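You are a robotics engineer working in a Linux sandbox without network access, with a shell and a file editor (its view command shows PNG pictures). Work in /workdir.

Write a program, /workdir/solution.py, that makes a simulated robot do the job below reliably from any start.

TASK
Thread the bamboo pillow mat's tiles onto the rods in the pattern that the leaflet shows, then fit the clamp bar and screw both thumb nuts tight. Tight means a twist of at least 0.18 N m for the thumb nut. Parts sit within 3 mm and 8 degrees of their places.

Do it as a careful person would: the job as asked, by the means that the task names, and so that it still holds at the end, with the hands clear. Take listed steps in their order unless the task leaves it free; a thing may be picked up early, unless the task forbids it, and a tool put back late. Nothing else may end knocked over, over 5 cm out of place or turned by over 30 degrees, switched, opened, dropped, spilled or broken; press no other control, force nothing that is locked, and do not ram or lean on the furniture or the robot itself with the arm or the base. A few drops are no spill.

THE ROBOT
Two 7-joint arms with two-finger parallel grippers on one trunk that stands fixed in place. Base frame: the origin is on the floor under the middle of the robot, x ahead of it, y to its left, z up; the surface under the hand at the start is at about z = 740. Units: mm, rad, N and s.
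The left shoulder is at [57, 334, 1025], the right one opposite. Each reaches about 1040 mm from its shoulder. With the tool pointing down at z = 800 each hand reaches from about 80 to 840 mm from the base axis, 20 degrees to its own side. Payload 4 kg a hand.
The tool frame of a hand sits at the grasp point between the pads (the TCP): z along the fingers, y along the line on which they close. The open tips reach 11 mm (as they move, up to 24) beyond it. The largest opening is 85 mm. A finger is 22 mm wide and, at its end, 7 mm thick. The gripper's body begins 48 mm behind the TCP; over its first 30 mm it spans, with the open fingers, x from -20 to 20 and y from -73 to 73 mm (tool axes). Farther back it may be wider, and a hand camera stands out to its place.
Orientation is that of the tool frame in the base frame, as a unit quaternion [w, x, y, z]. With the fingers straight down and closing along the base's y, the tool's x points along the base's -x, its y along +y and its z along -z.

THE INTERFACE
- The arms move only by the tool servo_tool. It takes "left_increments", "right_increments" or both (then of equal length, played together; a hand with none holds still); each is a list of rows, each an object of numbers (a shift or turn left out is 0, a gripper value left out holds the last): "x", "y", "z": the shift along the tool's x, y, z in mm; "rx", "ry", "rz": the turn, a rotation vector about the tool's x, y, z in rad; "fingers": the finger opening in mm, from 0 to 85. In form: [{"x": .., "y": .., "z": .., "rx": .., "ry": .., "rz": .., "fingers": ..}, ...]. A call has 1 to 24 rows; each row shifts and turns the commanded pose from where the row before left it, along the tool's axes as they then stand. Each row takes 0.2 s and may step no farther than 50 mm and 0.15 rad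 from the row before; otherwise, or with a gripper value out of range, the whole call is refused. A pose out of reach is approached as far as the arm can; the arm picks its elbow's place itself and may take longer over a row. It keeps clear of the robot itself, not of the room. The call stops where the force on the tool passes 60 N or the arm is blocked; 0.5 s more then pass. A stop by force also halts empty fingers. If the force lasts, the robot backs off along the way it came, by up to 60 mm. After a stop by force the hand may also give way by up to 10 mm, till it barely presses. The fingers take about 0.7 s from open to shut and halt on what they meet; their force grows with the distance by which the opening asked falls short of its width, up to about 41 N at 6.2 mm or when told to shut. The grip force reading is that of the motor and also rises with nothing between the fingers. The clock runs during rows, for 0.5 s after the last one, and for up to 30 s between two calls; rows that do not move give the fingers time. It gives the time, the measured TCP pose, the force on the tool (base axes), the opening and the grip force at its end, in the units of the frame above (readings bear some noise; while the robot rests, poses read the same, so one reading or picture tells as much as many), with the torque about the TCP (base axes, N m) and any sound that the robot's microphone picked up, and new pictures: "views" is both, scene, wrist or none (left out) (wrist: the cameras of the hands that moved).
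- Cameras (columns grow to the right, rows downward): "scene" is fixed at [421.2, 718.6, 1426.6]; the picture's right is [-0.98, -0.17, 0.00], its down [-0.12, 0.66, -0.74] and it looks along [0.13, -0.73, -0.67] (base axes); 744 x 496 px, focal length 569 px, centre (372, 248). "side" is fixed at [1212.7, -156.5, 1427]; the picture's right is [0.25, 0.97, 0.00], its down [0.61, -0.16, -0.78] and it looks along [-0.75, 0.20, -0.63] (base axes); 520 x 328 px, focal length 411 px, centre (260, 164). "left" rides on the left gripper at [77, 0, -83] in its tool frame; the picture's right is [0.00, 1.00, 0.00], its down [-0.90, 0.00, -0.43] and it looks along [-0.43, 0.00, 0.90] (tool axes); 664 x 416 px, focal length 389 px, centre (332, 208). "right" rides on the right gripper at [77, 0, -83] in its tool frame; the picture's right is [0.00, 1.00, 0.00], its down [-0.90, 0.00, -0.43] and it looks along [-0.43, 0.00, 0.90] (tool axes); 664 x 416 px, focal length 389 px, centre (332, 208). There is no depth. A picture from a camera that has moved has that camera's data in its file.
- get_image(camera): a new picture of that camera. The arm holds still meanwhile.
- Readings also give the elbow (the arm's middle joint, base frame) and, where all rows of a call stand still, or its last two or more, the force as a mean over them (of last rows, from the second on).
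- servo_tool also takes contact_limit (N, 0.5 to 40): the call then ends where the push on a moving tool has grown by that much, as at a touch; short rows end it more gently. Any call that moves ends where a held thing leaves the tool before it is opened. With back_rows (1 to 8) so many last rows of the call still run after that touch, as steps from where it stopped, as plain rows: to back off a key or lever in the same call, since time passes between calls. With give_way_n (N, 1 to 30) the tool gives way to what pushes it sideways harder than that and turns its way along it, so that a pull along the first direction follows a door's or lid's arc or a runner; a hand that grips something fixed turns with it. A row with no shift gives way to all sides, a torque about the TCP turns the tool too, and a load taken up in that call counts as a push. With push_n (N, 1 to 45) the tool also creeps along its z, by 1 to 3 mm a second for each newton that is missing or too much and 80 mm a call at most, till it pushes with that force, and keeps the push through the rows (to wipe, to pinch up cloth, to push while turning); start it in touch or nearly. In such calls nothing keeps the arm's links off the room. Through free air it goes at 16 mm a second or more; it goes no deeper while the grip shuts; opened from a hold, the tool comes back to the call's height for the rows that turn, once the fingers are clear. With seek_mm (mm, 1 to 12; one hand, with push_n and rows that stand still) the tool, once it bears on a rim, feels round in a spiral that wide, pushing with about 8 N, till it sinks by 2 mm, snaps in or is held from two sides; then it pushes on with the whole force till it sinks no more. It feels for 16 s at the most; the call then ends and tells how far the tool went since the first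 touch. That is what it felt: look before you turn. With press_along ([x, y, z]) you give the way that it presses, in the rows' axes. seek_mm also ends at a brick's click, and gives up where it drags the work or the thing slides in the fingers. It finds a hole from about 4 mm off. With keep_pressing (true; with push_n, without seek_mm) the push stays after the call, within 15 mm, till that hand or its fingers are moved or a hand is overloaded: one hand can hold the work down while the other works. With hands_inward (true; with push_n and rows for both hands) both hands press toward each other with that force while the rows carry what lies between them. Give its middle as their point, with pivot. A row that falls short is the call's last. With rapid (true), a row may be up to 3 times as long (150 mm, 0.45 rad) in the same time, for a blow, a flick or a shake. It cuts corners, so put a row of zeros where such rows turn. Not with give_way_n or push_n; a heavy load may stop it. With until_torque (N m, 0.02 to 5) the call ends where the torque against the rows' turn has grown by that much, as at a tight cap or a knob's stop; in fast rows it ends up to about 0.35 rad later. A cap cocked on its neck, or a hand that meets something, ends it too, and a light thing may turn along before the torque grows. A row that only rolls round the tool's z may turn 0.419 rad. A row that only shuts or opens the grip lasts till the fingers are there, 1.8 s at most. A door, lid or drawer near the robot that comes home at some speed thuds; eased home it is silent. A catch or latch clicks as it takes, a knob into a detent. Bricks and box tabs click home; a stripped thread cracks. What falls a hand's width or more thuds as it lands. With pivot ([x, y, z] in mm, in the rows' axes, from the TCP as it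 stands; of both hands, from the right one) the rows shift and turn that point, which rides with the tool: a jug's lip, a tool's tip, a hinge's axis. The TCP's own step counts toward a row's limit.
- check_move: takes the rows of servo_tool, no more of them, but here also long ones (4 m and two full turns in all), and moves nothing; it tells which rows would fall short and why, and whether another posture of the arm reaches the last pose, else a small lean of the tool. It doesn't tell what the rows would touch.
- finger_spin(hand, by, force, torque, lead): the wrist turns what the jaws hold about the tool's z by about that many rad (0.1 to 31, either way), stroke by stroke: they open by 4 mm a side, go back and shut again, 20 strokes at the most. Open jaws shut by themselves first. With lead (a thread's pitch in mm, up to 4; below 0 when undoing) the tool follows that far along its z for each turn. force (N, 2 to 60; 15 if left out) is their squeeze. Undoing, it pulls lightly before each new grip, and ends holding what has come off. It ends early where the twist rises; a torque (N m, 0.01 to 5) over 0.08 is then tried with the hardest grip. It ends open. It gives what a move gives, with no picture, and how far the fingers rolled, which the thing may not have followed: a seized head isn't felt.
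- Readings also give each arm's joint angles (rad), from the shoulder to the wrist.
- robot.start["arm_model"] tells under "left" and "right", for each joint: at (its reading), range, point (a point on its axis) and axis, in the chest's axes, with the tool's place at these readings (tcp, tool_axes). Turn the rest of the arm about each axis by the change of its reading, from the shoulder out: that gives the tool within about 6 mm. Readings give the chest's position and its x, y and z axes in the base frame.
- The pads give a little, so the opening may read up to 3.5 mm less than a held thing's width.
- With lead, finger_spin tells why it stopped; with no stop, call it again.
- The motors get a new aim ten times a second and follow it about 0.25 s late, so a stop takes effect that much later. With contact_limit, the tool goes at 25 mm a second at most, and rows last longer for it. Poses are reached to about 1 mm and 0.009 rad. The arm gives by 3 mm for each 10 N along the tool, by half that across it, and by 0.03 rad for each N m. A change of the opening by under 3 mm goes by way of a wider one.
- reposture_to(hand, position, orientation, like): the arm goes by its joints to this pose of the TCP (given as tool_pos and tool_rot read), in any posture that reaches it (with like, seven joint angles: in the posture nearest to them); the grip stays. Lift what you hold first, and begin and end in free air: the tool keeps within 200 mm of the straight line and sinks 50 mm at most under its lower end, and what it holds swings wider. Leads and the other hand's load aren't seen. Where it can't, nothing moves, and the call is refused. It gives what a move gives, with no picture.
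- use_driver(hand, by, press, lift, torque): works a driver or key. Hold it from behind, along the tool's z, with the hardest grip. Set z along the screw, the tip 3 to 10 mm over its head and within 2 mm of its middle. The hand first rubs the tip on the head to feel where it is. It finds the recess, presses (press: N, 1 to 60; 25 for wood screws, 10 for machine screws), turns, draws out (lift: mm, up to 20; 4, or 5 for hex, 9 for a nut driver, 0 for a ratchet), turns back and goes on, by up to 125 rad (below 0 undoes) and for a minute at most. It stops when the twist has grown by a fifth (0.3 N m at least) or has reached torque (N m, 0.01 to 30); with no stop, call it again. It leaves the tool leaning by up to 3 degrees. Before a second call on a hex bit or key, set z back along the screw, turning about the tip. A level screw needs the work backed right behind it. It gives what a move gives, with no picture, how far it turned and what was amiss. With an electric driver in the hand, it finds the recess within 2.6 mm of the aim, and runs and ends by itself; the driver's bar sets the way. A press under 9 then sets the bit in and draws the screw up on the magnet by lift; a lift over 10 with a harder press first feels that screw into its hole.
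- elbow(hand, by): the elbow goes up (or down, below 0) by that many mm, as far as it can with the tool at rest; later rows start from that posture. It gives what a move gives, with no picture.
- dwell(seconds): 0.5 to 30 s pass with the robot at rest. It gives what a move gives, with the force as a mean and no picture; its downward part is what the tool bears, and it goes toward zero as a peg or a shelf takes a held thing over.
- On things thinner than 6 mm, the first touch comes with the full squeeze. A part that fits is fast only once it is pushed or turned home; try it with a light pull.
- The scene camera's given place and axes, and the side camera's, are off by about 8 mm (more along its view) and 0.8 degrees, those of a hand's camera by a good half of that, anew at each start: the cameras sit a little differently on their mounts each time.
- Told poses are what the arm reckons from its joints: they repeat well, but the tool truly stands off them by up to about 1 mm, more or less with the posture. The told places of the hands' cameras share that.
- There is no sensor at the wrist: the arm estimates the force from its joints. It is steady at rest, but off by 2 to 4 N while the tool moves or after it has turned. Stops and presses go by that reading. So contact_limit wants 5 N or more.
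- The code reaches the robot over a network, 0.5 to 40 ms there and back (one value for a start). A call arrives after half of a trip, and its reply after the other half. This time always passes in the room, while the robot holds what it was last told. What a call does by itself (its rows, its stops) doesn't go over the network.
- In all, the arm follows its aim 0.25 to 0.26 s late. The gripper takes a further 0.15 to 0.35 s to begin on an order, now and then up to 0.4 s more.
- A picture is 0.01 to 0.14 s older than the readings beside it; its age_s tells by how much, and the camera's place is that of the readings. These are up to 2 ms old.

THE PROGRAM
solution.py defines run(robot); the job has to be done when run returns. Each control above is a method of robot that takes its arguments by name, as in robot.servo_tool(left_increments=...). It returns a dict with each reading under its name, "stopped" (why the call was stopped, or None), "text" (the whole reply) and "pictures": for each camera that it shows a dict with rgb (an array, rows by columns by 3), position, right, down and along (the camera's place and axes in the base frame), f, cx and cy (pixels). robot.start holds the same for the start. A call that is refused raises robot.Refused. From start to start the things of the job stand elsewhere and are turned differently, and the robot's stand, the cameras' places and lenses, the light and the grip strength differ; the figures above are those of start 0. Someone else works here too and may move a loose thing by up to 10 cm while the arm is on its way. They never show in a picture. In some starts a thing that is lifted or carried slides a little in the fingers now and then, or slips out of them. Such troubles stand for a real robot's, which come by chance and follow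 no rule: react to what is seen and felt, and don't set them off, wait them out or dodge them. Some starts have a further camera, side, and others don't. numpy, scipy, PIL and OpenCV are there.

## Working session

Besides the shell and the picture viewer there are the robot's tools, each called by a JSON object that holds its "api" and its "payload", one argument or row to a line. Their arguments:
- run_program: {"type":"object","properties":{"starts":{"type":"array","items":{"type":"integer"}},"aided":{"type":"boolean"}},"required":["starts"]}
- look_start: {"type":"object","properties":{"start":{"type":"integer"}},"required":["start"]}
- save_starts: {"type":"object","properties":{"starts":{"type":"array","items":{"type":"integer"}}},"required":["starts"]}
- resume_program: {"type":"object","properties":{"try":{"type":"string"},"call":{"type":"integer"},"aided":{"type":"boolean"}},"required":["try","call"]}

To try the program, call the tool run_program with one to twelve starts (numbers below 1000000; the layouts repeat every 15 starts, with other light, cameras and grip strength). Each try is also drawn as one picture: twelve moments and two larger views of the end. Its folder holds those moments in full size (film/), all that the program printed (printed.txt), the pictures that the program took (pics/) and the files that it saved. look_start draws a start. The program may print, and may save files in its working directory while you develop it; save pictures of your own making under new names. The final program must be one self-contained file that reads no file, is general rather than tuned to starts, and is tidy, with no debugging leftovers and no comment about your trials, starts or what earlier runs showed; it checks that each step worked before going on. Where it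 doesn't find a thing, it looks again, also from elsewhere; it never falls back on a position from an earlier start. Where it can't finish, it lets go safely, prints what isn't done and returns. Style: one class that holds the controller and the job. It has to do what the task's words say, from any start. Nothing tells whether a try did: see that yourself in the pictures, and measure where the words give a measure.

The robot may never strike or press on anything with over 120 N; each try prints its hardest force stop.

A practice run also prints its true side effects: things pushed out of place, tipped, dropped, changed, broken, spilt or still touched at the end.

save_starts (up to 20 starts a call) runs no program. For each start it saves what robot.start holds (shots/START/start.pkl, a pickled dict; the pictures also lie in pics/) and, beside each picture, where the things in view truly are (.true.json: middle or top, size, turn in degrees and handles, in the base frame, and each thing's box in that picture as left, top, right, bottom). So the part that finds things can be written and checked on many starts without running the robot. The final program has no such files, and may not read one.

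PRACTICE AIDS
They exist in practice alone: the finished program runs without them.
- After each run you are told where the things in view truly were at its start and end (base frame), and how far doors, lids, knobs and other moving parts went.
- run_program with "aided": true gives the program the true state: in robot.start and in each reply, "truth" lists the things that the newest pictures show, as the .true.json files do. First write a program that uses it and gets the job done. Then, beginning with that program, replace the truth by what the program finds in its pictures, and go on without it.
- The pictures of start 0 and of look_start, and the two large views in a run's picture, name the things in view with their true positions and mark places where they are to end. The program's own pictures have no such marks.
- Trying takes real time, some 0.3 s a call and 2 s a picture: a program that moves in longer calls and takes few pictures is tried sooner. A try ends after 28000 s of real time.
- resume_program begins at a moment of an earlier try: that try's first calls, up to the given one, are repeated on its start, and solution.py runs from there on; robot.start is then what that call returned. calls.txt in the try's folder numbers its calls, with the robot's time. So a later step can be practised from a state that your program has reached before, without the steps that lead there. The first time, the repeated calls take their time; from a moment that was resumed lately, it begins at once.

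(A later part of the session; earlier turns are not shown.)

```bash
cd /workdir && cat runs/012_start0/log.txt | cut -c1-180
```

```text
[188]   longest_stroke nut:the thumb nut by the red mark -> {arm=L grip={part={kind=nut pose=<0.0 0.0 0.0 y0.0>} tool=<0.0 0.0 25.9 y0.0> tilt=0 width=26.40} turned=-2.62 angle=5.2
[191]   block True 0.76 289 moved [ 0.4 -0.5  0. ] <528.5 65.0 740.0 y-94.7>
[191]   NUT [-78.1   0.  152.3] 0.81 real 5
[193]     . 1 [] <535.4 143.4 918.0 y57.8> e [0.1 0.  0.3] F [-0.5, 1.4, 1.0] Tz 0.05 w 36.7 g 0.1 q7 -1.777 t 421.1 real 0
[194]     . 1 [] <535.7 143.2 918.2 y57.8> e [ 0.3 -0.2  0.2] F [0.7, 0.8, 1.1] Tz 0.05 w 26.9 g 40.7 q7 -1.777 t 422.1 real 1
[195]     . 2 [] <535.8 143.2 918.2 y57.2> e [ 0.1 -0.   0. ] F [-0.5, 1.3, 1.3] Tz 0.37 w 26.9 g 40.6 q7 -1.77 t 423.1 real 1
[196]     . 2 [] <535.8 143.2 918.2 y56.3> e [ 0. -0.  0.] F [-1.5, 1.9, 1.6] Tz 0.15 w 26.9 g 40.8 q7 -1.754 t 423.9 real 1
[197]     . 2 [] <535.8 143.2 918.2 y54.9> e [ 0. -0.  0.] F [-1.5, -0.1, 2.7] Tz 0.17 w 26.9 g 40.8 q7 -1.731 t 424.9 real 1
[198]     . 2 [] <535.4 143.2 918.2 y53.7> e [-0.4 -0.   0. ] F [-1.2, -0.7, 2.7] Tz 0.1 w 26.9 g 40.8 q7 -1.714 t 425.8 real 1
[199]     . 2 [] <535.4 143.2 918.2 y52.6> e [ 0. -0.  0.] F [-1.5, -1.3, 2.2] Tz 0.17 w 26.9 g 41.3 q7 -1.696 t 426.7 real 1
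[200]     . 2 [] <535.4 143.2 918.2 y51.4> e [ 0. -0.  0.] F [-1.9, -1.5, 0.7] Tz 0.17 w 26.9 g 40.6 q7 -1.693 t 427.6 real 1
[201]     . 2 [] <535.5 143.2 918.2 y50.2> e [ 0.1 -0.   0. ] F [-1.6, -0.1, 1.1] Tz 0.03 w 26.9 g 41.1 q7 -1.674 t 428.5 real 1
[202]     . 2 [] <535.4 143.1 918.2 y48.9> e [-0.1 -0.1  0. ] F [-0.9, -0.2, 0.8] Tz 0.0 w 26.9 g 40.6 q7 -1.653 t 429.4 real 1
[203]     . 1 [] <535.4 143.1 918.2 y48.9> e [0. 0. 0.] F [-0.1, -0.1, 0.8] Tz -0.06 w 36.4 g 0.1 q7 -1.653 t 430.7 real 1
[206]   block True 0.75 285 moved [ 0.1 -0.1  0. ] <528.4 64.8 740.0 y-94.7>
[206]   NUT [-78.2   0.1 152.2] 0.76 real 20
[208]     . 1 [] <535.6 142.7 917.4 y57.9> e [0.  0.1 0.4] F [0.4, 0.5, 1.6] Tz 0.08 w 36.4 g 0.0 q7 -1.773 t 435.6 real 1
[209]     . 1 [] <535.3 142.9 917.5 y57.9> e [-0.3  0.2  0.1] F [-1.1, 1.6, 2.7] Tz 0.13 w 26.9 g 40.4 q7 -1.773 t 436.7 real 1
[210]     . 2 [] <535.4 142.9 917.5 y55.5> e [ 0.1 -0.   0. ] F [0.5, 0.3, 1.9] Tz 0.25 w 26.9 g 41.1 q7 -1.738 t 437.6 real 1
[211]     . 2 [] <535.5 143.0 917.5 y52.5> e [0.1 0.1 0. ] F [0.9, 0.6, 1.0] Tz 0.19 w 26.9 g 40.9 q7 -1.703 t 438.5 real 1
[212]     . 2 [] <535.6 143.0 917.5 y49.5> e [ 0.1 -0.   0. ] F [0.7, -0.2, 0.4] Tz 0.08 w 26.9 g 40.8 q7 -1.656 t 439.4 real 1
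[213]     . 2 [] <535.4 142.7 917.5 y46.7> e [-0.2 -0.3  0. ] F [0.1, 0.0, 0.8] Tz 0.06 w 26.5 g 41.1 q7 -1.613 t 440.3 real 1
[214]     . 2 [] <535.5 142.8 917.5 y43.5> e [0.1 0.1 0. ] F [0.0, 0.0, 0.3] Tz 0.02 w 26.5 g 40.7 q7 -1.564 t 441.2 real 1
[215]     . 2 [] <535.7 142.9 917.5 y40.6> e [0.2 0.1 0. ] F [-1.1, -0.2, 0.8] Tz 0.08 w 25.8 g 40.7 q7 -1.52 t 442.1 real 1
[216]     . 2 [] <535.3 142.7 917.8 y37.4> e [-0.4 -0.2  0.3] F [-0.8, 0.3, 1.4] Tz -0.18 w 25.5 g 40.9 q7 -1.471 t 443.0 real 1
[217]     . 2 [] <535.3 142.7 917.8 y35.2> e [-0.  0.  0.] F [0.1, 0.0, 0.8] Tz 0.13 w 25.2 g 40.5 q7 -1.436 t 443.9 real 1
[218]     . 2 [] <535.5 142.9 917.8 y32.9> e [0.2 0.2 0. ] F [-0.2, -0.5, 0.7] Tz 0.44 w 25.2 g 40.9 q7 -1.4 t 444.8 real 1
[219]     . 2 [] <535.8 143.0 917.8 y30.6> e [0.3 0.1 0. ] F [-1.2, -1.3, 0.2] Tz 0.59 w 25.5 g 40.7 q7 -1.365 t 445.7 real 1
[220]     . 2 [] <535.7 142.9 917.8 y27.4> e [-0.1 -0.1  0. ] F [-1.1, -0.8, 0.0] Tz 0.48 w 25.8 g 41.0 q7 -1.33 t 446.6 real 1
[221]     . 2 [] <535.8 142.8 917.7 y24.2> e [ 0.1 -0.1 -0.1] F [-0.2, 0.0, -1.6] Tz 0.44 w 26.5 g 40.7 q7 -1.278 t 447.5 real 1
[222]     . 2 [] <536.3 142.8 917.6 y21.5> e [ 0.5  0.  -0.1] F [0.2, 0.0, 1.1] Tz 0.37 w 26.5 g 40.7 q7 -1.232 t 448.4 real 1
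[223]     . 2 [] <535.7 142.4 917.8 y18.4> e [-0.6 -0.4  0.2] F [0.1, 1.2, 0.2] Tz 0.45 w 26.9 g 40.5 q7 -1.185 t 449.3 real 1
[224]     . 1 [] <535.6 142.4 917.8 y17.9> e [-0.1  0.   0. ] F [-0.2, 1.6, -0.1] Tz -0.01 w 36.4 g 0.1 q7 -1.178 t 450.4 real 1
[227]   block True 0.73 282 moved [0.1 0.5 0. ] <528.9 64.7 740.0 y-94.8>
[227]   NUT [-78.1   0.1 152.5] 0.78 real 43
[230] END ['tile 4 of row 1', 'tile 1 of row 1', 'tile 2 of row 1', 'tile 3 of row 1', 'tile 1 of row 2', 'tile 2 of row 2', 'tile 3 of row 2', 'tile 4 of row 2', 'tile 4 of row 3'
```

View /workdir/v/a.png

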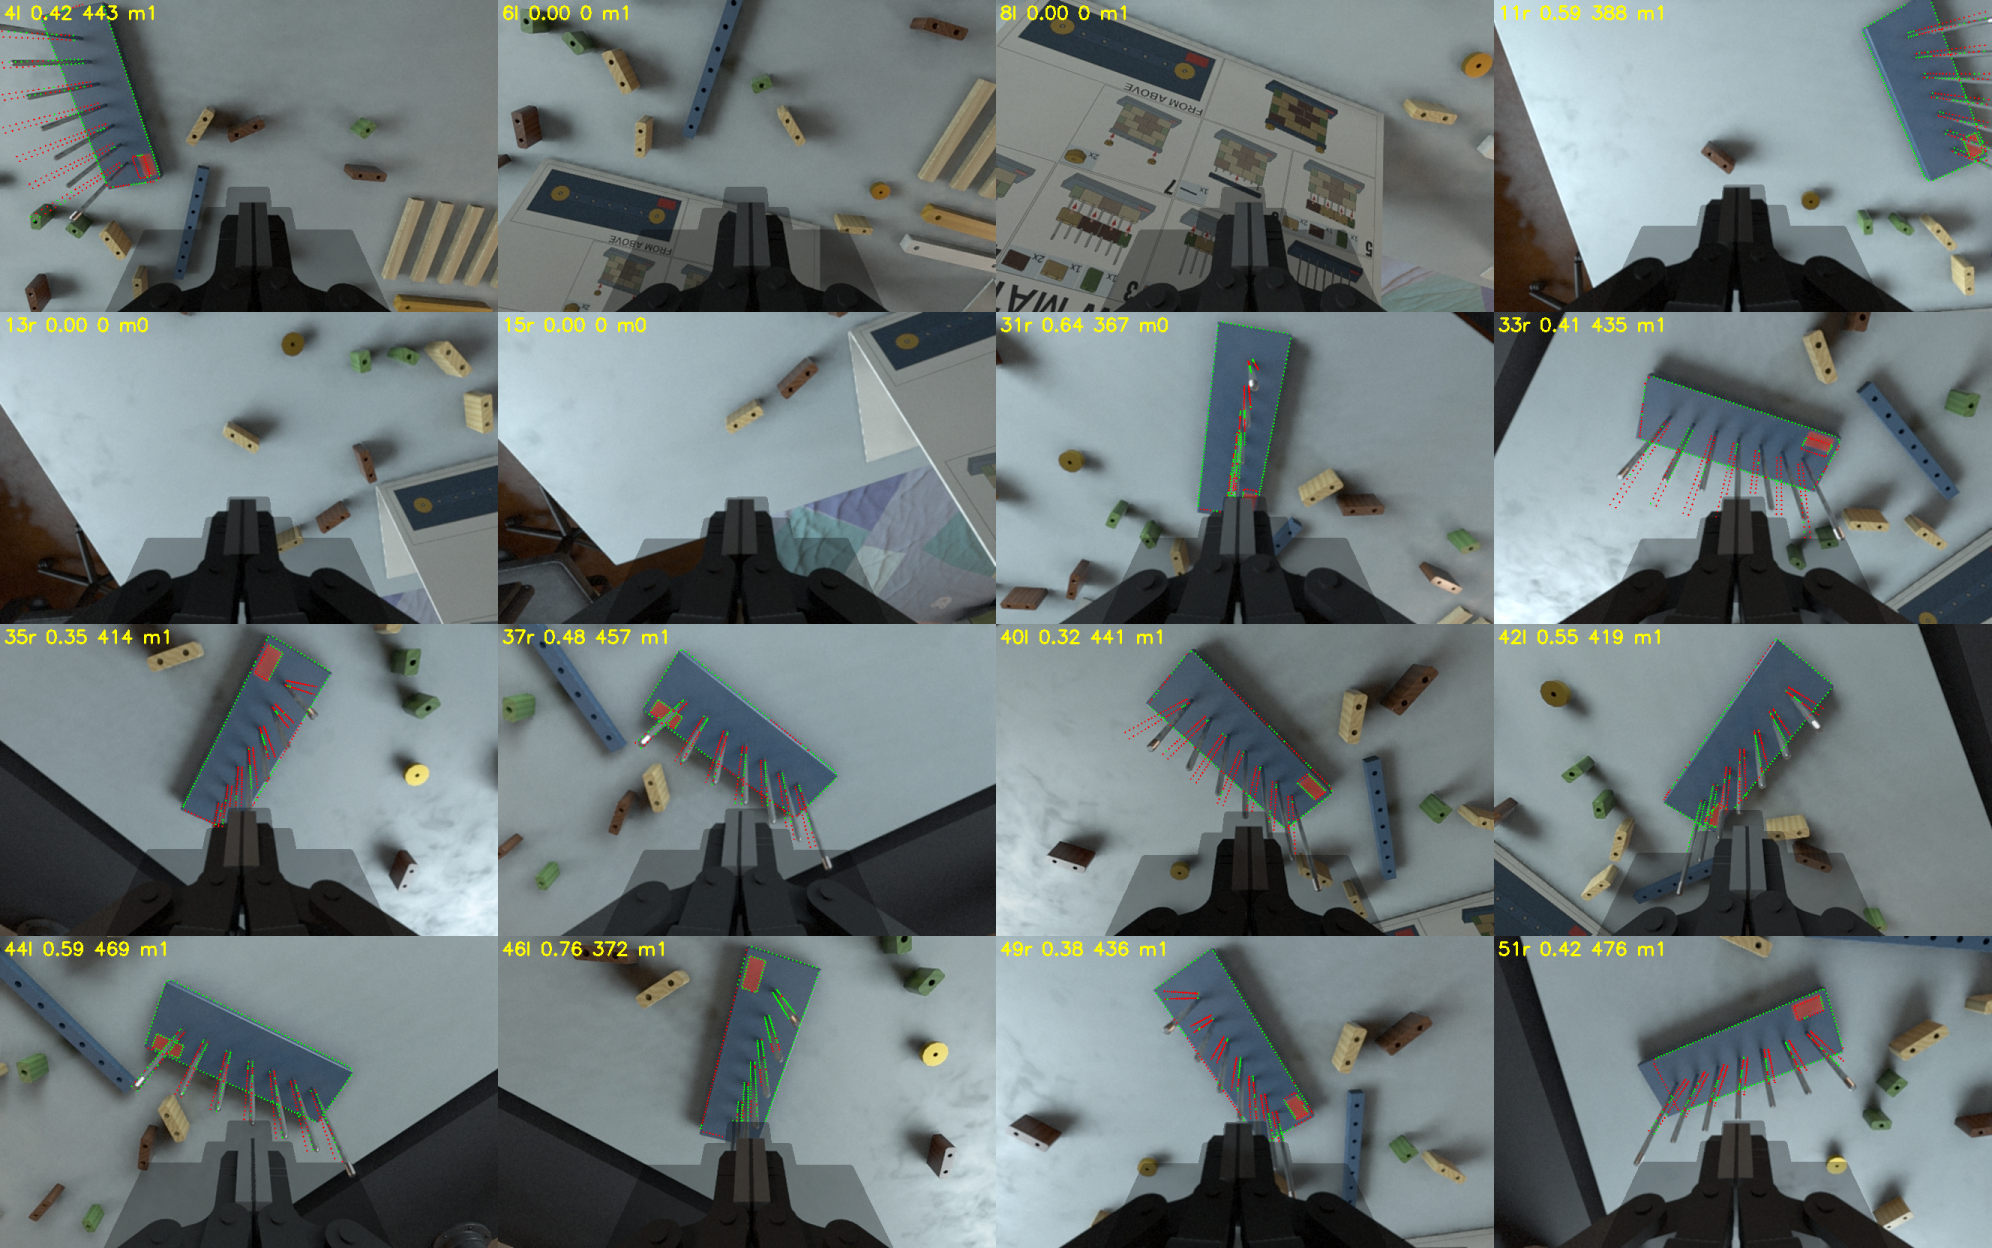

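```bash
cd /workdir; ls; ls dev runs; wc -l dev/*.py; cat dev/p1_vision.py
```

```text
build.py
dev
pics
runs
shots
solution.py
start0
tools_truth.py
v
dev:
base.py
e1.py
e2.py
e3.py
e4.py
lib.py
meas.py
old_p1.py
old_p2.py
p1_vision.py
p2_job.py
p3_dev.py
t1.py
t10.py
t11.py
t12.py
t13.py
t14.py
t15.py
t16.py
t17.py
t2.py
t3.py
t4.py
t5.py
t6.py
t7.py
t8.py
t9.py
x.pkl
x6.pkl

runs:
002_start4
003_start4
004_start4
005_start4
006_start4
007_start4
007_start6
008_start4
009_start4
010_start4
011_start0
011_start11
011_start13
011_start6
012_start0
    58 dev/base.py
    42 dev/e1.py
    85 dev/e2.py
    19 dev/e3.py
    26 dev/e4.py
    29 dev/lib.py
    31 dev/meas.py
   540 dev/old_p1.py
   654 dev/old_p2.py
   592 dev/p1_vision.py
   799 dev/p2_job.py
   170 dev/p3_dev.py
    25 dev/t1.py
    13 dev/t10.py
    23 dev/t11.py
    24 dev/t12.py
     7 dev/t13.py
    45 dev/t14.py
    24 dev/t15.py
    17 dev/t16.py
    23 dev/t17.py
    14 dev/t2.py
    57 dev/t3.py
    14 dev/t4.py
    74 dev/t5.py
    37 dev/t6.py
    45 dev/t7.py
    33 dev/t8.py
    38 dev/t9.py
  3558 total
"""Builds the bamboo pillow mat: four rows of tiles, the clamp bar and two thumb nuts.

Lengths are in mm and angles in rad; a pose is a 4 x 4 matrix. The block's frame has its origin
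on the table under the middle rod, with x along the rods and away from the red mark. A part's
frame has its origin in the middle of its underside, with x along its length and z along its holes.
"""
from itertools import product
from types import SimpleNamespace as Record

import cv2
import numpy as np
from numpy.linalg import inv, norm
from scipy.ndimage import map_coordinates
from scipy.spatial.transform import Rotation

PI = np.pi
X, Y, UP = np.eye(3)
TABLE = 740.0

# The leaflet's pattern: rows from the bottom up, each from the red mark on.
PATTERN = (("light", "dark", "light", "green"),
           ("green", "dark", "dark", "light"),
           ("light", "dark", "light", "green"),
           ("green", "light", "light", "dark"))

PITCH = 26.0
RODS = PITCH * np.arange(-3, 4)
ROD_TOPS = np.array([160.0, 148, 148, 148, 148, 148, 160])
ROD_RADIUS = 2.3
BASE = 16.0
BEVEL = 2.1
BLOCK = np.array([[-110.1, -37.45, 0], [108.9, 37.45, BASE]])
MARK = np.array([[-102.1, -33.2, BASE + 0.3], [-71.6, -16.9, BASE + 0.3]])

# Size, places of the holes, their radius, the radius of the upright corners, and colour.
PARTS = {
    "light": Record(size=(49.5, 12.9, 30), holes=(-13, 13), bore=3.1, corner=3.0, colour="yellow"),
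    "dark": Record(size=(49.5, 12.9, 30), holes=(-13, 13), bore=3.1, corner=3.0, colour="brown"),
    "green": Record(size=(23.5, 12.9, 30), holes=(0,), bore=3.1, corner=3.0, colour="green"),
    "bar": Record(size=(188, 16, 12), holes=tuple(RODS), bore=3.1, corner=0.0, colour="blue"),
    "nut": Record(size=(26.4, 26.4, 10), holes=(0,), bore=2.4, corner=13.2, colour="yellow"),
}

# Hue range in degrees and least saturation, both taken against the table's colour.
COLOURS = {"green": (-145, -90, 0.16), "yellow": (-90, -49, 0.22), "brown": (-49, 12, 0.11),
           "red": (-14, 20, 0.5), "blue": (105, 170, 0.12)}

# The leaflet's board, and the plan of the block printed on it, along and up the board.
BOARD = np.array([[-211.0, 0], [211, 304]])
BOARD_LEAN = 0.506
PLAN = np.array([[-196.0, 16.9], [-10.4, 79.4]])
PLAN_MARK = (-29.6, 27.2)
PLAN_NUT = (-37.4, 48.1)

UPPER_ARM, FOREARM, HAND = 421.0, 314.0, 309.4


# ---------------------------------------------------------------- geometry

def frame(at=(0, 0, 0), rotation=(0, 0, 0)):
    pose = np.eye(4)
    pose[:3, :3] = cv2.Rodrigues(np.array(rotation, float))[0]
    pose[:3, 3] = at
    return pose


def place_of(pose):
    return pose[:3, 3]


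def rotation_of(pose):
    return Rotation.from_matrix(pose[:3, :3]).as_rotvec()


def yaw_of(pose):
    return np.arctan2(pose[1, 0], pose[0, 0])


def heading_of(tool):
    """The side of the tool that its camera is on, whatever its tilt."""
    return np.arctan2(tool[0, 1], -tool[1, 1])


def standing(at, yaw):
    return frame((at[0], at[1], TABLE), yaw * UP)


def pointing_down(at, heading, tilt=0.0):
    """A tool pose; a tilt above zero swings the fingers toward the camera's side."""
    return frame(at, heading * UP) @ frame(rotation=PI * X) @ frame(rotation=tilt * Y)


def placed(pose, points):
    return np.asarray(points, float) @ pose[:3, :3].T + pose[:3, 3]


def shifted(pose, by, rotation=(0, 0, 0)):
    """A pose moved along the base's axes and turned about its own origin."""
    moved = frame(rotation=rotation) @ pose
    moved[:3, 3] = place_of(pose) + by
    return moved


def apart(a, b):
    return norm(place_of(a) - place_of(b))


def between(a, b, step, turn=0.14):
    """Even steps from one pose to another, without the first."""
    shift, rotation = place_of(b) - place_of(a), rotation_of(b @ inv(a))
    count = int(np.ceil(max(norm(shift) / step, norm(rotation) / turn) - 1e-6))
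    return [shifted(a, shift * k / count, rotation * k / count) for k in range(1, count + 1)]


def unit(v):
    return v / np.maximum(norm(v, axis=-1, keepdims=True), 1e-9)


def wrap(angle, period=2 * PI):
    return (angle + period / 2) % period - period / 2


def circle(count):
    angles = (np.arange(count) + 0.5) * 2 * PI / count
    return np.c_[np.cos(angles), np.sin(angles), np.zeros(count)]


def grid(low, high, step=np.inf):
    """Points that fill a box; with no step, its corners."""
    axes = [np.linspace(a, b, 1 if a == b else 2 + int((b - a) // step)) for a, b in zip(low, high)]
    return np.stack(np.meshgrid(*axes), -1).reshape(-1, len(axes))


def bounds(kind):
    length, width, height = PARTS[kind].size
    return np.array([[-length / 2, -width / 2, 0], [length / 2, width / 2, height]])


def middle(part):
    return placed(part.pose, bounds(part.kind).mean(0))


def body(kind):
    """Points whose convex hull is the part."""
    part, normals = PARTS[kind], circle(24)
    ring = np.sign(normals) * (bounds(kind)[1] - part.corner) + part.corner * normals
    return np.r_[ring, ring + part.size[2] * UP]


def rests(kind):
    """The poses of a part that has fallen onto its side or its end, about its middle on the table."""
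    length, width, height = PARTS[kind].size
    poses = [frame((0, height / 2, width / 2), PI / 2 * X), frame((-height / 2, 0, length / 2), PI / 2 * Y)]
    return poses if kind in PATTERN[0] else poses[:1]


def on_board(points):
    u, v = np.asarray(points, float).reshape(-1, 2).T
    return np.c_[v * np.sin(BOARD_LEAN), u, v * np.cos(BOARD_LEAN)]


def leaflet_shape():
    """Points on the leaflet's board, on the props behind it and on its foot."""
    board = on_board(grid(*BOARD, 16))
    props = [board[abs(board[:, 1]) < 140] * [1, 1, share] for share in (0.25, 0.5, 0.75)]
    return np.vstack([board, *props, grid((0, BOARD[0, 0], 2), (190, BOARD[1, 0], 2), 16)])


def hidden(eye, points, boxes):
    """Which of the points lie behind one of the boxes."""
    reached = (boxes - eye) / (points - eye + 1e-9)[:, None, None]
    enter, leave = reached.min(2).max(2), reached.max(2).min(2)
    return (enter < np.minimum(leave, 1)).any(1)


# ---------------------------------------------------------------- the hand and the arm

def fingertip(opening):
    """How far the fingers reach beyond the TCP."""
    return 24 - 13 * (max(opening - 10, 0) / 75) ** 2


def finger_boxes(opening):
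    inner, tip = opening / 2, fingertip(opening)
    one = np.array([[[-11, inner, tip - 38], [11, inner + 8, tip]],
                    [[-9, inner, tip - 38], [9, inner + 16, tip - 12]],
                    [[-20, inner, -48], [20, inner + 30, tip - 38]]])
    return np.r_[one, np.sort(one * [1, -1, 1], axis=1)]


def hand_boxes(opening):
    """Boxes in the tool's frame that hold the fingers, the gripper's body, camera and wrist."""
    half = max(68, opening / 2 + 31)
    return np.r_[finger_boxes(opening), [
        [[-20, -half, -100], [20, half, -48]],
        [[-46, -28, -330], [46, 28, -78]], [[-28, -46, -330], [28, 46, -78]],
        [[-38, -38, -330], [38, 38, -78]], [[-62, -18, -120], [-38, 18, -70]],
        [[40, -22, -130], [112, 22, -78]], [[40, -48, -175], [98, 48, -135]]]]


def lowest(tool, opening):
    return (place_of(tool)[2] + (hand_boxes(opening) * tool[2, :3]).min(1).sum(1)).min()


def clearance(tool, boxes, points):
    """The least distance from the boxes, which ride on the tool, to the points."""
    local = placed(inv(tool), points)
    local = local[((local > boxes[:, 0].min(0) - 30) & (local < boxes[:, 1].max(0) + 30)).all(1), None]
    outside = np.maximum(np.maximum(boxes[:, 0] - local, local - boxes[:, 1]), 0)
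    return np.sqrt((outside ** 2).sum(-1).min(initial=30 ** 2))


def posture(arm, tool):
    """The arm's stretch, the lean of its upper arm and its wrist's bend and roll, with the elbow up."""
    reach = placed(tool, -HAND * UP) - arm.shoulder
    stretch, ahead = norm(reach), unit(reach)
    left = unit(np.cross(UP, ahead))
    raised = unit(np.cross(ahead, left) + 0.2 * arm.side * left)
    cosine = np.clip((stretch ** 2 + FOREARM ** 2 - UPPER_ARM ** 2) / (2 * stretch * FOREARM), -1, 1)
    forearm = cosine * ahead - np.sqrt(1 - cosine ** 2) * raised
    hinge = unit(np.cross(forearm, tool[:3, 2]))
    bend = np.arccos(np.clip(forearm @ tool[:3, 2], -1, 1))
    roll = np.arctan2(-hinge @ tool[:3, 0], -hinge @ tool[:3, 1])
    lean = (reach - FOREARM * forearm) @ np.cross(left, UP) / UPPER_ARM
    return Record(stretch=stretch, lean=lean, bend=bend, roll=roll, folded=hinge @ left < -0.1)


def too_far(arm, tool):
    state = posture(arm, tool)
    return state.stretch > 718 or state.bend > 1.95


def too_near(arm, tool):
    state = posture(arm, tool)
    return state.stretch < 280 or state.lean < 0.2


def within_reach(arm, tool):
    state = posture(arm, tool)
    return not (too_far(arm, tool) or too_near(arm, tool) or state.folded or state.bend < 0.3)


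# ---------------------------------------------------------------- pictures

def chroma(rgb):
    logs = np.log(cv2.GaussianBlur(rgb.astype(np.float32), (0, 0), 0.8) + 6)
    return logs[..., [0, 2]] - logs[..., 1:2]


def told_camera(picture):
    u, _, vt = np.linalg.svd(np.array([picture["right"], picture["down"], picture["along"]]).T)
    pose = frame(picture["position"])
    pose[:3, :3] = u @ vt
    return pose


def make_view(picture, mount, table_colour):
    """A picture with its camera's true pose, its colour masks and what is clear to see."""
    rgb = picture["rgb"].astype(np.float32)
    relative = chroma(rgb) - table_colour
    hue, saturation = np.degrees(np.arctan2(relative[..., 1], relative[..., 0])), norm(relative, axis=2)
    masks = {name: (hue >= low) & (hue < high) & (saturation > least)
             for name, (low, high, least) in COLOURS.items()}
    return Record(pose=told_camera(picture) @ mount, f=picture["f"], rgb=rgb, masks=masks,
                  centre=np.array([picture["cx"], picture["cy"]]) - 0.5, clear=np.ones(hue.shape, bool))


def project(view, points):
    local = (points - place_of(view.pose)) @ view.pose[:3, :3]
    return local[..., :2] / np.maximum(local[..., 2:], 1.0) * view.f + view.centre


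def at_height(view, pixel, z):
    ray = view.pose[:3, :3] @ np.append((pixel - view.centre) / view.f, 1)
    return place_of(view.pose) + ray * (z - view.pose[2, 3]) / min(ray[2], -1e-3)


def pixels_per_mm(view, point):
    return view.f / max((point - place_of(view.pose)) @ view.pose[:3, 2], 1.0)


def sample(image, pixels):
    return map_coordinates(image, [pixels[..., 1], pixels[..., 0]], order=1, mode="nearest")


def in_sight(view, pixels, border=2):
    height, width = view.clear.shape
    u, v = np.round(pixels).astype(int).T
    inside = (u >= border) & (u < width - border) & (v >= border) & (v < height - border)
    return inside & view.clear[v.clip(0, height - 1), u.clip(0, width - 1)]


def silhouette(view, points):
    return cv2.convexHull(project(view, points).clip(-3000, 3000).astype(np.float32))[:, 0]


def without(view, bodies, margin=3):
    """The view with the silhouettes of some convex bodies left out."""
    clear = view.clear.astype(np.uint8)
    for points in bodies:
        polygon = np.round(silhouette(view, points)).astype(np.int32)
        cv2.fillConvexPoly(clear, polygon, 0)
        cv2.polylines(clear, [polygon], True, 0, 2 * margin)
    return Record(**{**vars(view), "clear": clear > 0})


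def cover(view, points, mask, rim=4.0):
    """How a convex body's silhouette lies on a mask.

    Gives the share of it that is in sight, the share of that on the mask, and the share of a
    rim around it that is on the mask too.
    """
    hull = silhouette(view, points)
    rim = int(np.clip(rim * pixels_per_mm(view, points.mean(0)), 2, 14))
    low = np.maximum(hull.min(0).astype(int) - rim - 1, 0)
    high = np.minimum(hull.max(0).astype(int) + rim + 2, mask.shape[::-1])
    if (high - low).min() < 3:
        return 0.0, 0.0, 0.0
    window = np.s_[low[1]:high[1], low[0]:high[0]]
    labels = np.zeros(mask[window].shape, np.uint8)
    polygon = np.round((hull - low) * 16).astype(np.int32)
    cv2.polylines(labels, [polygon], True, 1, 2 * rim, shift=4)
    cv2.fillConvexPoly(labels, polygon, 2, shift=4)
    labels[~view.clear[window]] = 0
    inside, around = mask[window][labels == 2], mask[window][labels == 1]
    if not len(inside) or not len(around):
        return 0.0, 0.0, 0.0
    return min(len(inside) / max(cv2.contourArea(hull), 1), 1.0), inside.mean(), around.mean()


def likeness(view, points, mask, least_seen=0.7):
    seen, inside, around = cover(view, points, mask)
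    return inside - around if seen >= least_seen else -1.0


def blobs(mask, least):
    _, _, stats, centres = cv2.connectedComponentsWithStats(mask.astype(np.uint8))
    return [(centre, stat) for centre, stat in zip(centres[1:], stats[1:]) if stat[4] >= least]


# ---------------------------------------------------------------- fitting edges

def edge(points, face_a, face_b, radius=0.0, coloured=True):
    """Rows of a point, the normals of the two faces that meet there and the rounding between.

    The last column tells whether the thing's own colour lies inside the edge.
    """
    return np.c_[np.hstack(np.broadcast_arrays(points, face_a, face_b)), [[radius, coloured]] * len(points)]


def marking(points, face, across):
    """An edge within one face, such as a hole's rim."""
    return edge(points, face, face + 0.01 * across, coloured=False)


def line(start, end, step):
    count = int(norm(np.subtract(end, start)) // step)
    return np.linspace(start, end, 2 * count + 1)[1::2]


def box_edges(low, high, radius, step, axes=(0, 1, 2)):
    rows = []
    for axis, sign_a, sign_b in product(axes, (-1, 1), (-1, 1)):
        along, a, b = np.roll(np.eye(3), -axis, 0) * [[1], [sign_a], [sign_b]]
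        half = (high - low) / 2 - radius
        centre = (low + high) / 2 + (a + b) * half
        rows.append(edge(line(centre - along * half, centre + along * half, step), a, b, radius))
    return np.vstack(rows)


def part_model(kind):
    part, (low, high) = PARTS[kind], bounds(kind)
    core, height = (high - part.corner) * [1, 1, 0], high[2] * UP
    rims = box_edges(low, high, 0.0, 2.0 if high[0] < 50 else 4.0, (0, 1))
    rows = [rims[(abs(rims[:, :2]) < core[:2]).any(1)]]
    for sx, sy in product((-1, 1), (-1, 1)):
        foot = core * [sx, sy, 0]
        rows.append(edge(line(foot, foot + height, 2.5), sx * X, sy * Y, part.corner))
    for level, face in ((height, UP), (0, -UP)):
        rows += [marking(hole * X + level + part.bore * circle(12), face, circle(12)) for hole in part.holes]
        if part.corner:
            normals = circle(4 * max(int(part.corner * 0.7), 2))
            rows.append(edge(np.sign(normals) * core + part.corner * normals + level, face, normals))
    return Record(edges=np.vstack(rows), colour=part.colour)


def block_model(eye, boxes, rods=True):
    """The edges of the block, its mark and its rods that the boxes on it do not hide from the eye."""
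    rows = [box_edges(*BLOCK, BEVEL, 4.0)]
    corners = grid(*MARK)[[0, 1, 3, 2, 0]]
    rows += [marking(line(a, b, 3.0), UP, unit(np.cross(b - a, UP))) for a, b in zip(corners, corners[1:])]
    for (rod, top), sx, sy in product(zip(RODS, ROD_TOPS) if rods else (), (-1, 1), (-1, 1)):
        points = line((rod, 0, BASE + 2), (rod, 0, top - 4), 6.0)
        rows.append(edge(points, sx * X, sy * Y, ROD_RADIUS, coloured=False))
    edges = np.vstack(rows)
    grown = np.reshape(boxes, (-1, 2, 3)) + [[-2.5], [2.5]]
    return Record(edges=edges[~hidden(eye, edges[:, :3], grown)], colour="blue")


def match_edges(view, model, pose, reach):
    """Looks across each edge that should show for the strongest change nearby.

    On the outline, a change counts for more where the thing's colour ends.
    """
    edges = model.edges
    to_eye = placed(inv(pose), place_of(view.pose)) - edges[:, :3]
    front_a, front_b = (edges[:, 3:6] * to_eye).sum(1) > 0, (edges[:, 6:9] * to_eye).sum(1) > 0
    shown = np.where(edges[:, 9] > 0, front_a != front_b, front_a | front_b)
    points, a, b, radius, coloured = np.split(edges[shown], [3, 6, 9, 10], axis=1)
    bounding = coloured * (front_a != front_b)[shown, None]
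    outward = unit(np.cross(np.cross(a, b), to_eye[shown]))
    outward *= np.sign((outward * (a + b)).sum(1, keepdims=True))
    points = points + radius * outward
    pixels = project(view, placed(pose, points))
    tangents = unit(project(view, placed(pose, points + unit(np.cross(a, b)))) - pixels)
    normals = tangents[:, ::-1] * [-1, 1]
    normals[((project(view, placed(pose, points + outward)) - pixels) * normals).sum(1) < 0] *= -1
    seen = in_sight(view, pixels - 2 * normals, 3) & in_sight(view, pixels + 2 * normals, 3)
    points, pixels, tangents, normals = points[seen], pixels[seen], tangents[seen], normals[seen]

    offsets = np.arange(-reach - 2.5, reach + 2.51, 0.25)
    probes = (pixels[:, None, None] + offsets[:, None, None] * normals[:, None, None]
              + np.array([[-1.3], [0], [1.3]]) * tangents[:, None, None])
    profiles = np.stack([sample(view.rgb[..., k], probes).mean(2) for k in range(3)], -1)
    change, offsets = norm(profiles[:, 12:-6] - profiles[:, 6:-12], axis=2), offsets[10:-10]
    before, here, after = change[:, :-2], change[:, 1:-1], change[:, 2:]
    peaks = np.where((here >= before) & (here >= after), here, 0)
    colour = sample(view.masks[model.colour].astype(np.float32), probes).mean(2)
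    favour = 0.06 + bounding[seen] * (colour[:, :-20] - colour[:, 20:]).clip(0)
    best = np.arange(len(points)), (peaks * favour * np.exp(-(offsets / reach) ** 2)).argmax(1)
    bump = 0.125 * (before - after)[best] / np.minimum((before - 2 * here + after)[best], -1e-9)
    found = pixels + (offsets[best[1]] + bump.clip(-0.25, 0.25))[:, None] * normals
    return Record(points=points, pixels=found, normals=normals, weights=np.clip((peaks[best] - 4) / 10, 0, 1))


def misfit(view, matches, pose, about):
    """The matches' errors in pixels, and their change with a shift and turn in the frame 'about'."""
    points = placed(pose, matches.points)
    local = placed(inv(view.pose), points)
    errors = ((project(view, points) - matches.pixels) * matches.normals).sum(1)
    slopes = np.c_[matches.normals, -(matches.normals * local[:, :2]).sum(1) / local[:, 2]]
    slopes = (slopes * view.f / local[:, 2:]) @ view.pose[:3, :3].T @ about[:3, :3]
    return errors, np.c_[slopes, np.cross(placed(inv(about), points), slopes)]


def twist(vector):
    return frame(vector[:3], vector[3:])


def fit(view, model, guess, spread, reaches=(6, 4, 3, 2, 2)):
    """Moves a model onto its edges in the picture; spread tells how far it may be from the guess.

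    The score is the share of the model's edges in sight that the picture bears out.
    """
    change, stiffness = np.zeros(6), np.diag(0.5 / np.square(spread))
    for reach in reaches:
        matches = match_edges(view, model, guess @ twist(change), reach)
        for scale in (reach / 2, reach / 3, reach / 4):
            pose = guess @ twist(change)
            errors, slopes = misfit(view, matches, pose, pose)
            weighted = slopes.T * matches.weights / (1 + (errors / scale) ** 2)
            change -= np.linalg.solve(weighted @ slopes + stiffness, weighted @ errors + stiffness @ change)
    pose = guess @ twist(change)
    agree = (abs(misfit(view, matches, pose, pose)[0]) < 0.9) & (matches.weights > 0.2)
    return Record(pose=pose, matches=matches, score=agree.sum() / max(len(agree), 25))


def calibrate(sightings, block):
    """The cameras' poses on their mounts, and the block's, from edges matched in several pictures."""
    names = sorted({sighting.name for sighting in sightings})
    spread = np.r_[[30, 30, 0.01, 1e-5, 1e-5, 0.1], np.tile([4, 4, 6, 0.01, 0.01, 0.01], len(names)),
                   np.tile([0.5, 0.5, 0.5, 0.001, 0.001, 0.001], len(sightings))]
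    values, stiffness = np.zeros(len(spread)), np.diag(0.5 / spread ** 2)
    for scale in (30, 10, 3, 1, 0.5, 0.5, 0.5):
        normal, pull = stiffness.copy(), stiffness @ values
        pose = block @ twist(values[:6])
        for k, sighting in enumerate(sightings):
            mount = 6 + 6 * names.index(sighting.name) + np.arange(6)
            wobble = 6 + 6 * (len(names) + k) + np.arange(6)
            view = Record(pose=sighting.camera @ twist(values[mount] + values[wobble]),
                          f=sighting.f, centre=sighting.centre)
            errors, by_block = misfit(view, sighting.matches, pose, pose)
            by_camera = -misfit(view, sighting.matches, pose, view.pose)[1]
            slopes, columns = np.c_[by_block, by_camera, by_camera], np.r_[:6, mount, wobble]
            weighted = slopes.T * sighting.matches.weights / (1 + (errors / scale) ** 2)
            normal[np.ix_(columns, columns)] += weighted @ slopes
            pull[columns] += weighted @ errors
        values -= np.linalg.solve(normal, pull)
    mounts = {name: twist(values[6 + 6 * k:12 + 6 * k]) for k, name in enumerate(names)}
    return mounts, block @ twist(values[:6])


MODELS = {kind: part_model(kind) for kind in PARTS}
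LEAFLET = leaflet_shape()
ON_TABLE = np.array([[5, 5, 1.0], [0.004, 0.004, 0.2]])


# ---------------------------------------------------------------- finding things

def find_holes(view):
    """Small dark spots, as the pixel of their middle and the colour around them."""
    scale = pixels_per_mm(view, at_height(view, np.array([view.centre[0], 60]), TABLE + 30))
    size = 2 * int(min(4.2 * scale, 20) + 1.5) + 1
    kernel = cv2.getStructuringElement(cv2.MORPH_ELLIPSE, (size, size))
    shade = np.log(cv2.GaussianBlur(view.rgb.mean(2), (0, 0), 0.7) + 5)
    depth = cv2.morphologyEx(shade, cv2.MORPH_BLACKHAT, kernel)
    spots = (depth > 0.28) & (depth > 0.5 * cv2.dilate(depth, kernel))
    holes = []
    for centre, (_, _, width, height, area) in blobs(spots & view.clear, 4):
        pixels = project(view, at_height(view, centre, TABLE + 20) + 4.8 * circle(16))
        expected = cv2.contourArea(pixels.astype(np.float32)) * (3 / 4.8) ** 2
        if not (0.25 < area / max(expected, 1) < 2.2 and area > 0.45 * width * height):
            continue
        if in_sight(view, pixels, 0).all():
            u, v = np.round(pixels).astype(int).T
            holes += [(centre, name) for name, mask in view.masks.items() if mask[v, u].mean() > 0.4]
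    return holes


def confirm(view, kind, guess, reaches=(4, 3, 2)):
    """A part on the table near the guess, if both its edges and its colour are there."""
    found = fit(view, MODELS[kind], guess, (ON_TABLE @ abs(guess[:3, :3])).ravel(), reaches)
    points = placed(found.pose, body(kind))
    seen, inside, around = cover(view, points, view.masks[PARTS[kind].colour])
    if seen < 0.5 or found.score < 0.5 or inside - around < 0.3:
        return None
    return Record(kind=kind, pose=found.pose, score=found.score * seen + inside - around, misses=0)


def find_parts(view):
    """The loose parts that stand on the table with their holes up."""
    holes = find_holes(view)
    found = []
    for kind, part in PARTS.items():
        mask, shape = view.masks[part.colour], body(kind)
        spots = [at_height(view, pixel, TABLE + part.size[2]) for pixel, colour in holes if colour == part.colour]
        if len(part.holes) == 1:
            yaws = np.arange(0, PI, PI / 30) if kind == "green" else [0.0]
            guesses = [max((standing(spot, yaw) for yaw in yaws),
                           key=lambda pose: likeness(view, placed(pose, shape), mask)) for spot in spots]
        else:
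            span = part.holes[-1] - part.holes[0]
            guesses = [standing((a + b) / 2, np.arctan2(*(b - a)[1::-1])) for i, a in enumerate(spots)
                       for b in spots[:i] if abs(norm(b - a) - span) < 2 + 0.05 * span]
        for guess in guesses:
            if likeness(view, placed(guess, shape), mask) > (0.55 if kind == "nut" else 0.3):
                found.append(confirm(view, kind, guess))
    found = sorted(filter(None, found), key=lambda part: -part.score)
    return [part for k, part in enumerate(found) if all(apart(part.pose, other.pose) > 16 for other in found[:k])]


def find_fallen(view, kind):
    """Parts of a kind that lie on the table on their side or their end."""
    mask, shape = view.masks[PARTS[kind].colour] & view.clear, body(kind)
    found = []
    for pixel, stat in blobs(cv2.morphologyEx(mask.astype(np.uint8), cv2.MORPH_OPEN, np.ones((3, 3))), 60):
        area = stat[4] / pixels_per_mm(view, at_height(view, pixel, TABLE)) ** 2
        if not 0.2 < area / np.prod(sorted(PARTS[kind].size)[1:]) < 2:
            continue
        guesses = []
        for rest in rests(kind):
            spot = at_height(view, pixel, TABLE + rest[2, 3])
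            guesses += [standing(spot, yaw) @ rest for yaw in np.arange(0, PI, PI / 30)]
        guesses.sort(key=lambda pose: -likeness(view, placed(pose, shape), mask))
        parts = filter(None, [confirm(view, kind, guess, (6, 4, 3, 2)) for guess in guesses[:3]])
        found += sorted((part for part in parts if part.score > 1.3), key=lambda part: -part.score)[:1]
    return found


def find_marked(view):
    """Sightings of the block and of the leaflet, which both show the red mark on blue."""
    found = []
    blue = view.masks["blue"] | view.masks["red"]
    shapes = {"block": (grid(*BLOCK), MARK.mean(0)), "leaflet": (on_board(grid(*PLAN)), on_board(PLAN_MARK)[0])}
    for pixel, stat in blobs(view.masks["red"] & view.clear, 40):
        if not 200 < stat[4] / pixels_per_mm(view, at_height(view, pixel, TABLE + BASE)) ** 2 < 800:
            continue
        guesses = []
        for name, (shape, mark) in shapes.items():
            spot = at_height(view, pixel, TABLE + mark[2])
            yaws = np.arange(0, 2 * PI, PI / 24)
            for _ in range(3):
                poses = [standing(spot, yaw) @ frame(-mark * [1, 1, 0]) for yaw in yaws]
                scores = [likeness(view, placed(pose, shape), blue, 0.45) for pose in poses]
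                yaws = yaws[np.argmax(scores)] + (yaws[1] - yaws[0]) * np.linspace(-1, 1, 9)
            pose = poses[np.argmax(scores)]
            seen = cover(view, placed(pose, shape), blue)[0]
            guesses.append(Record(kind=name, pose=pose, score=max(scores) * seen))
        block, leaflet = guesses
        printed_nut = placed(leaflet.pose, on_board(10 * circle(8)[:, :2] + PLAN_NUT))
        found.append(leaflet if cover(view, printed_nut, view.masks["yellow"])[1] > 0.4 else block)
    return [thing for thing in found if thing.score > 0.4]
```

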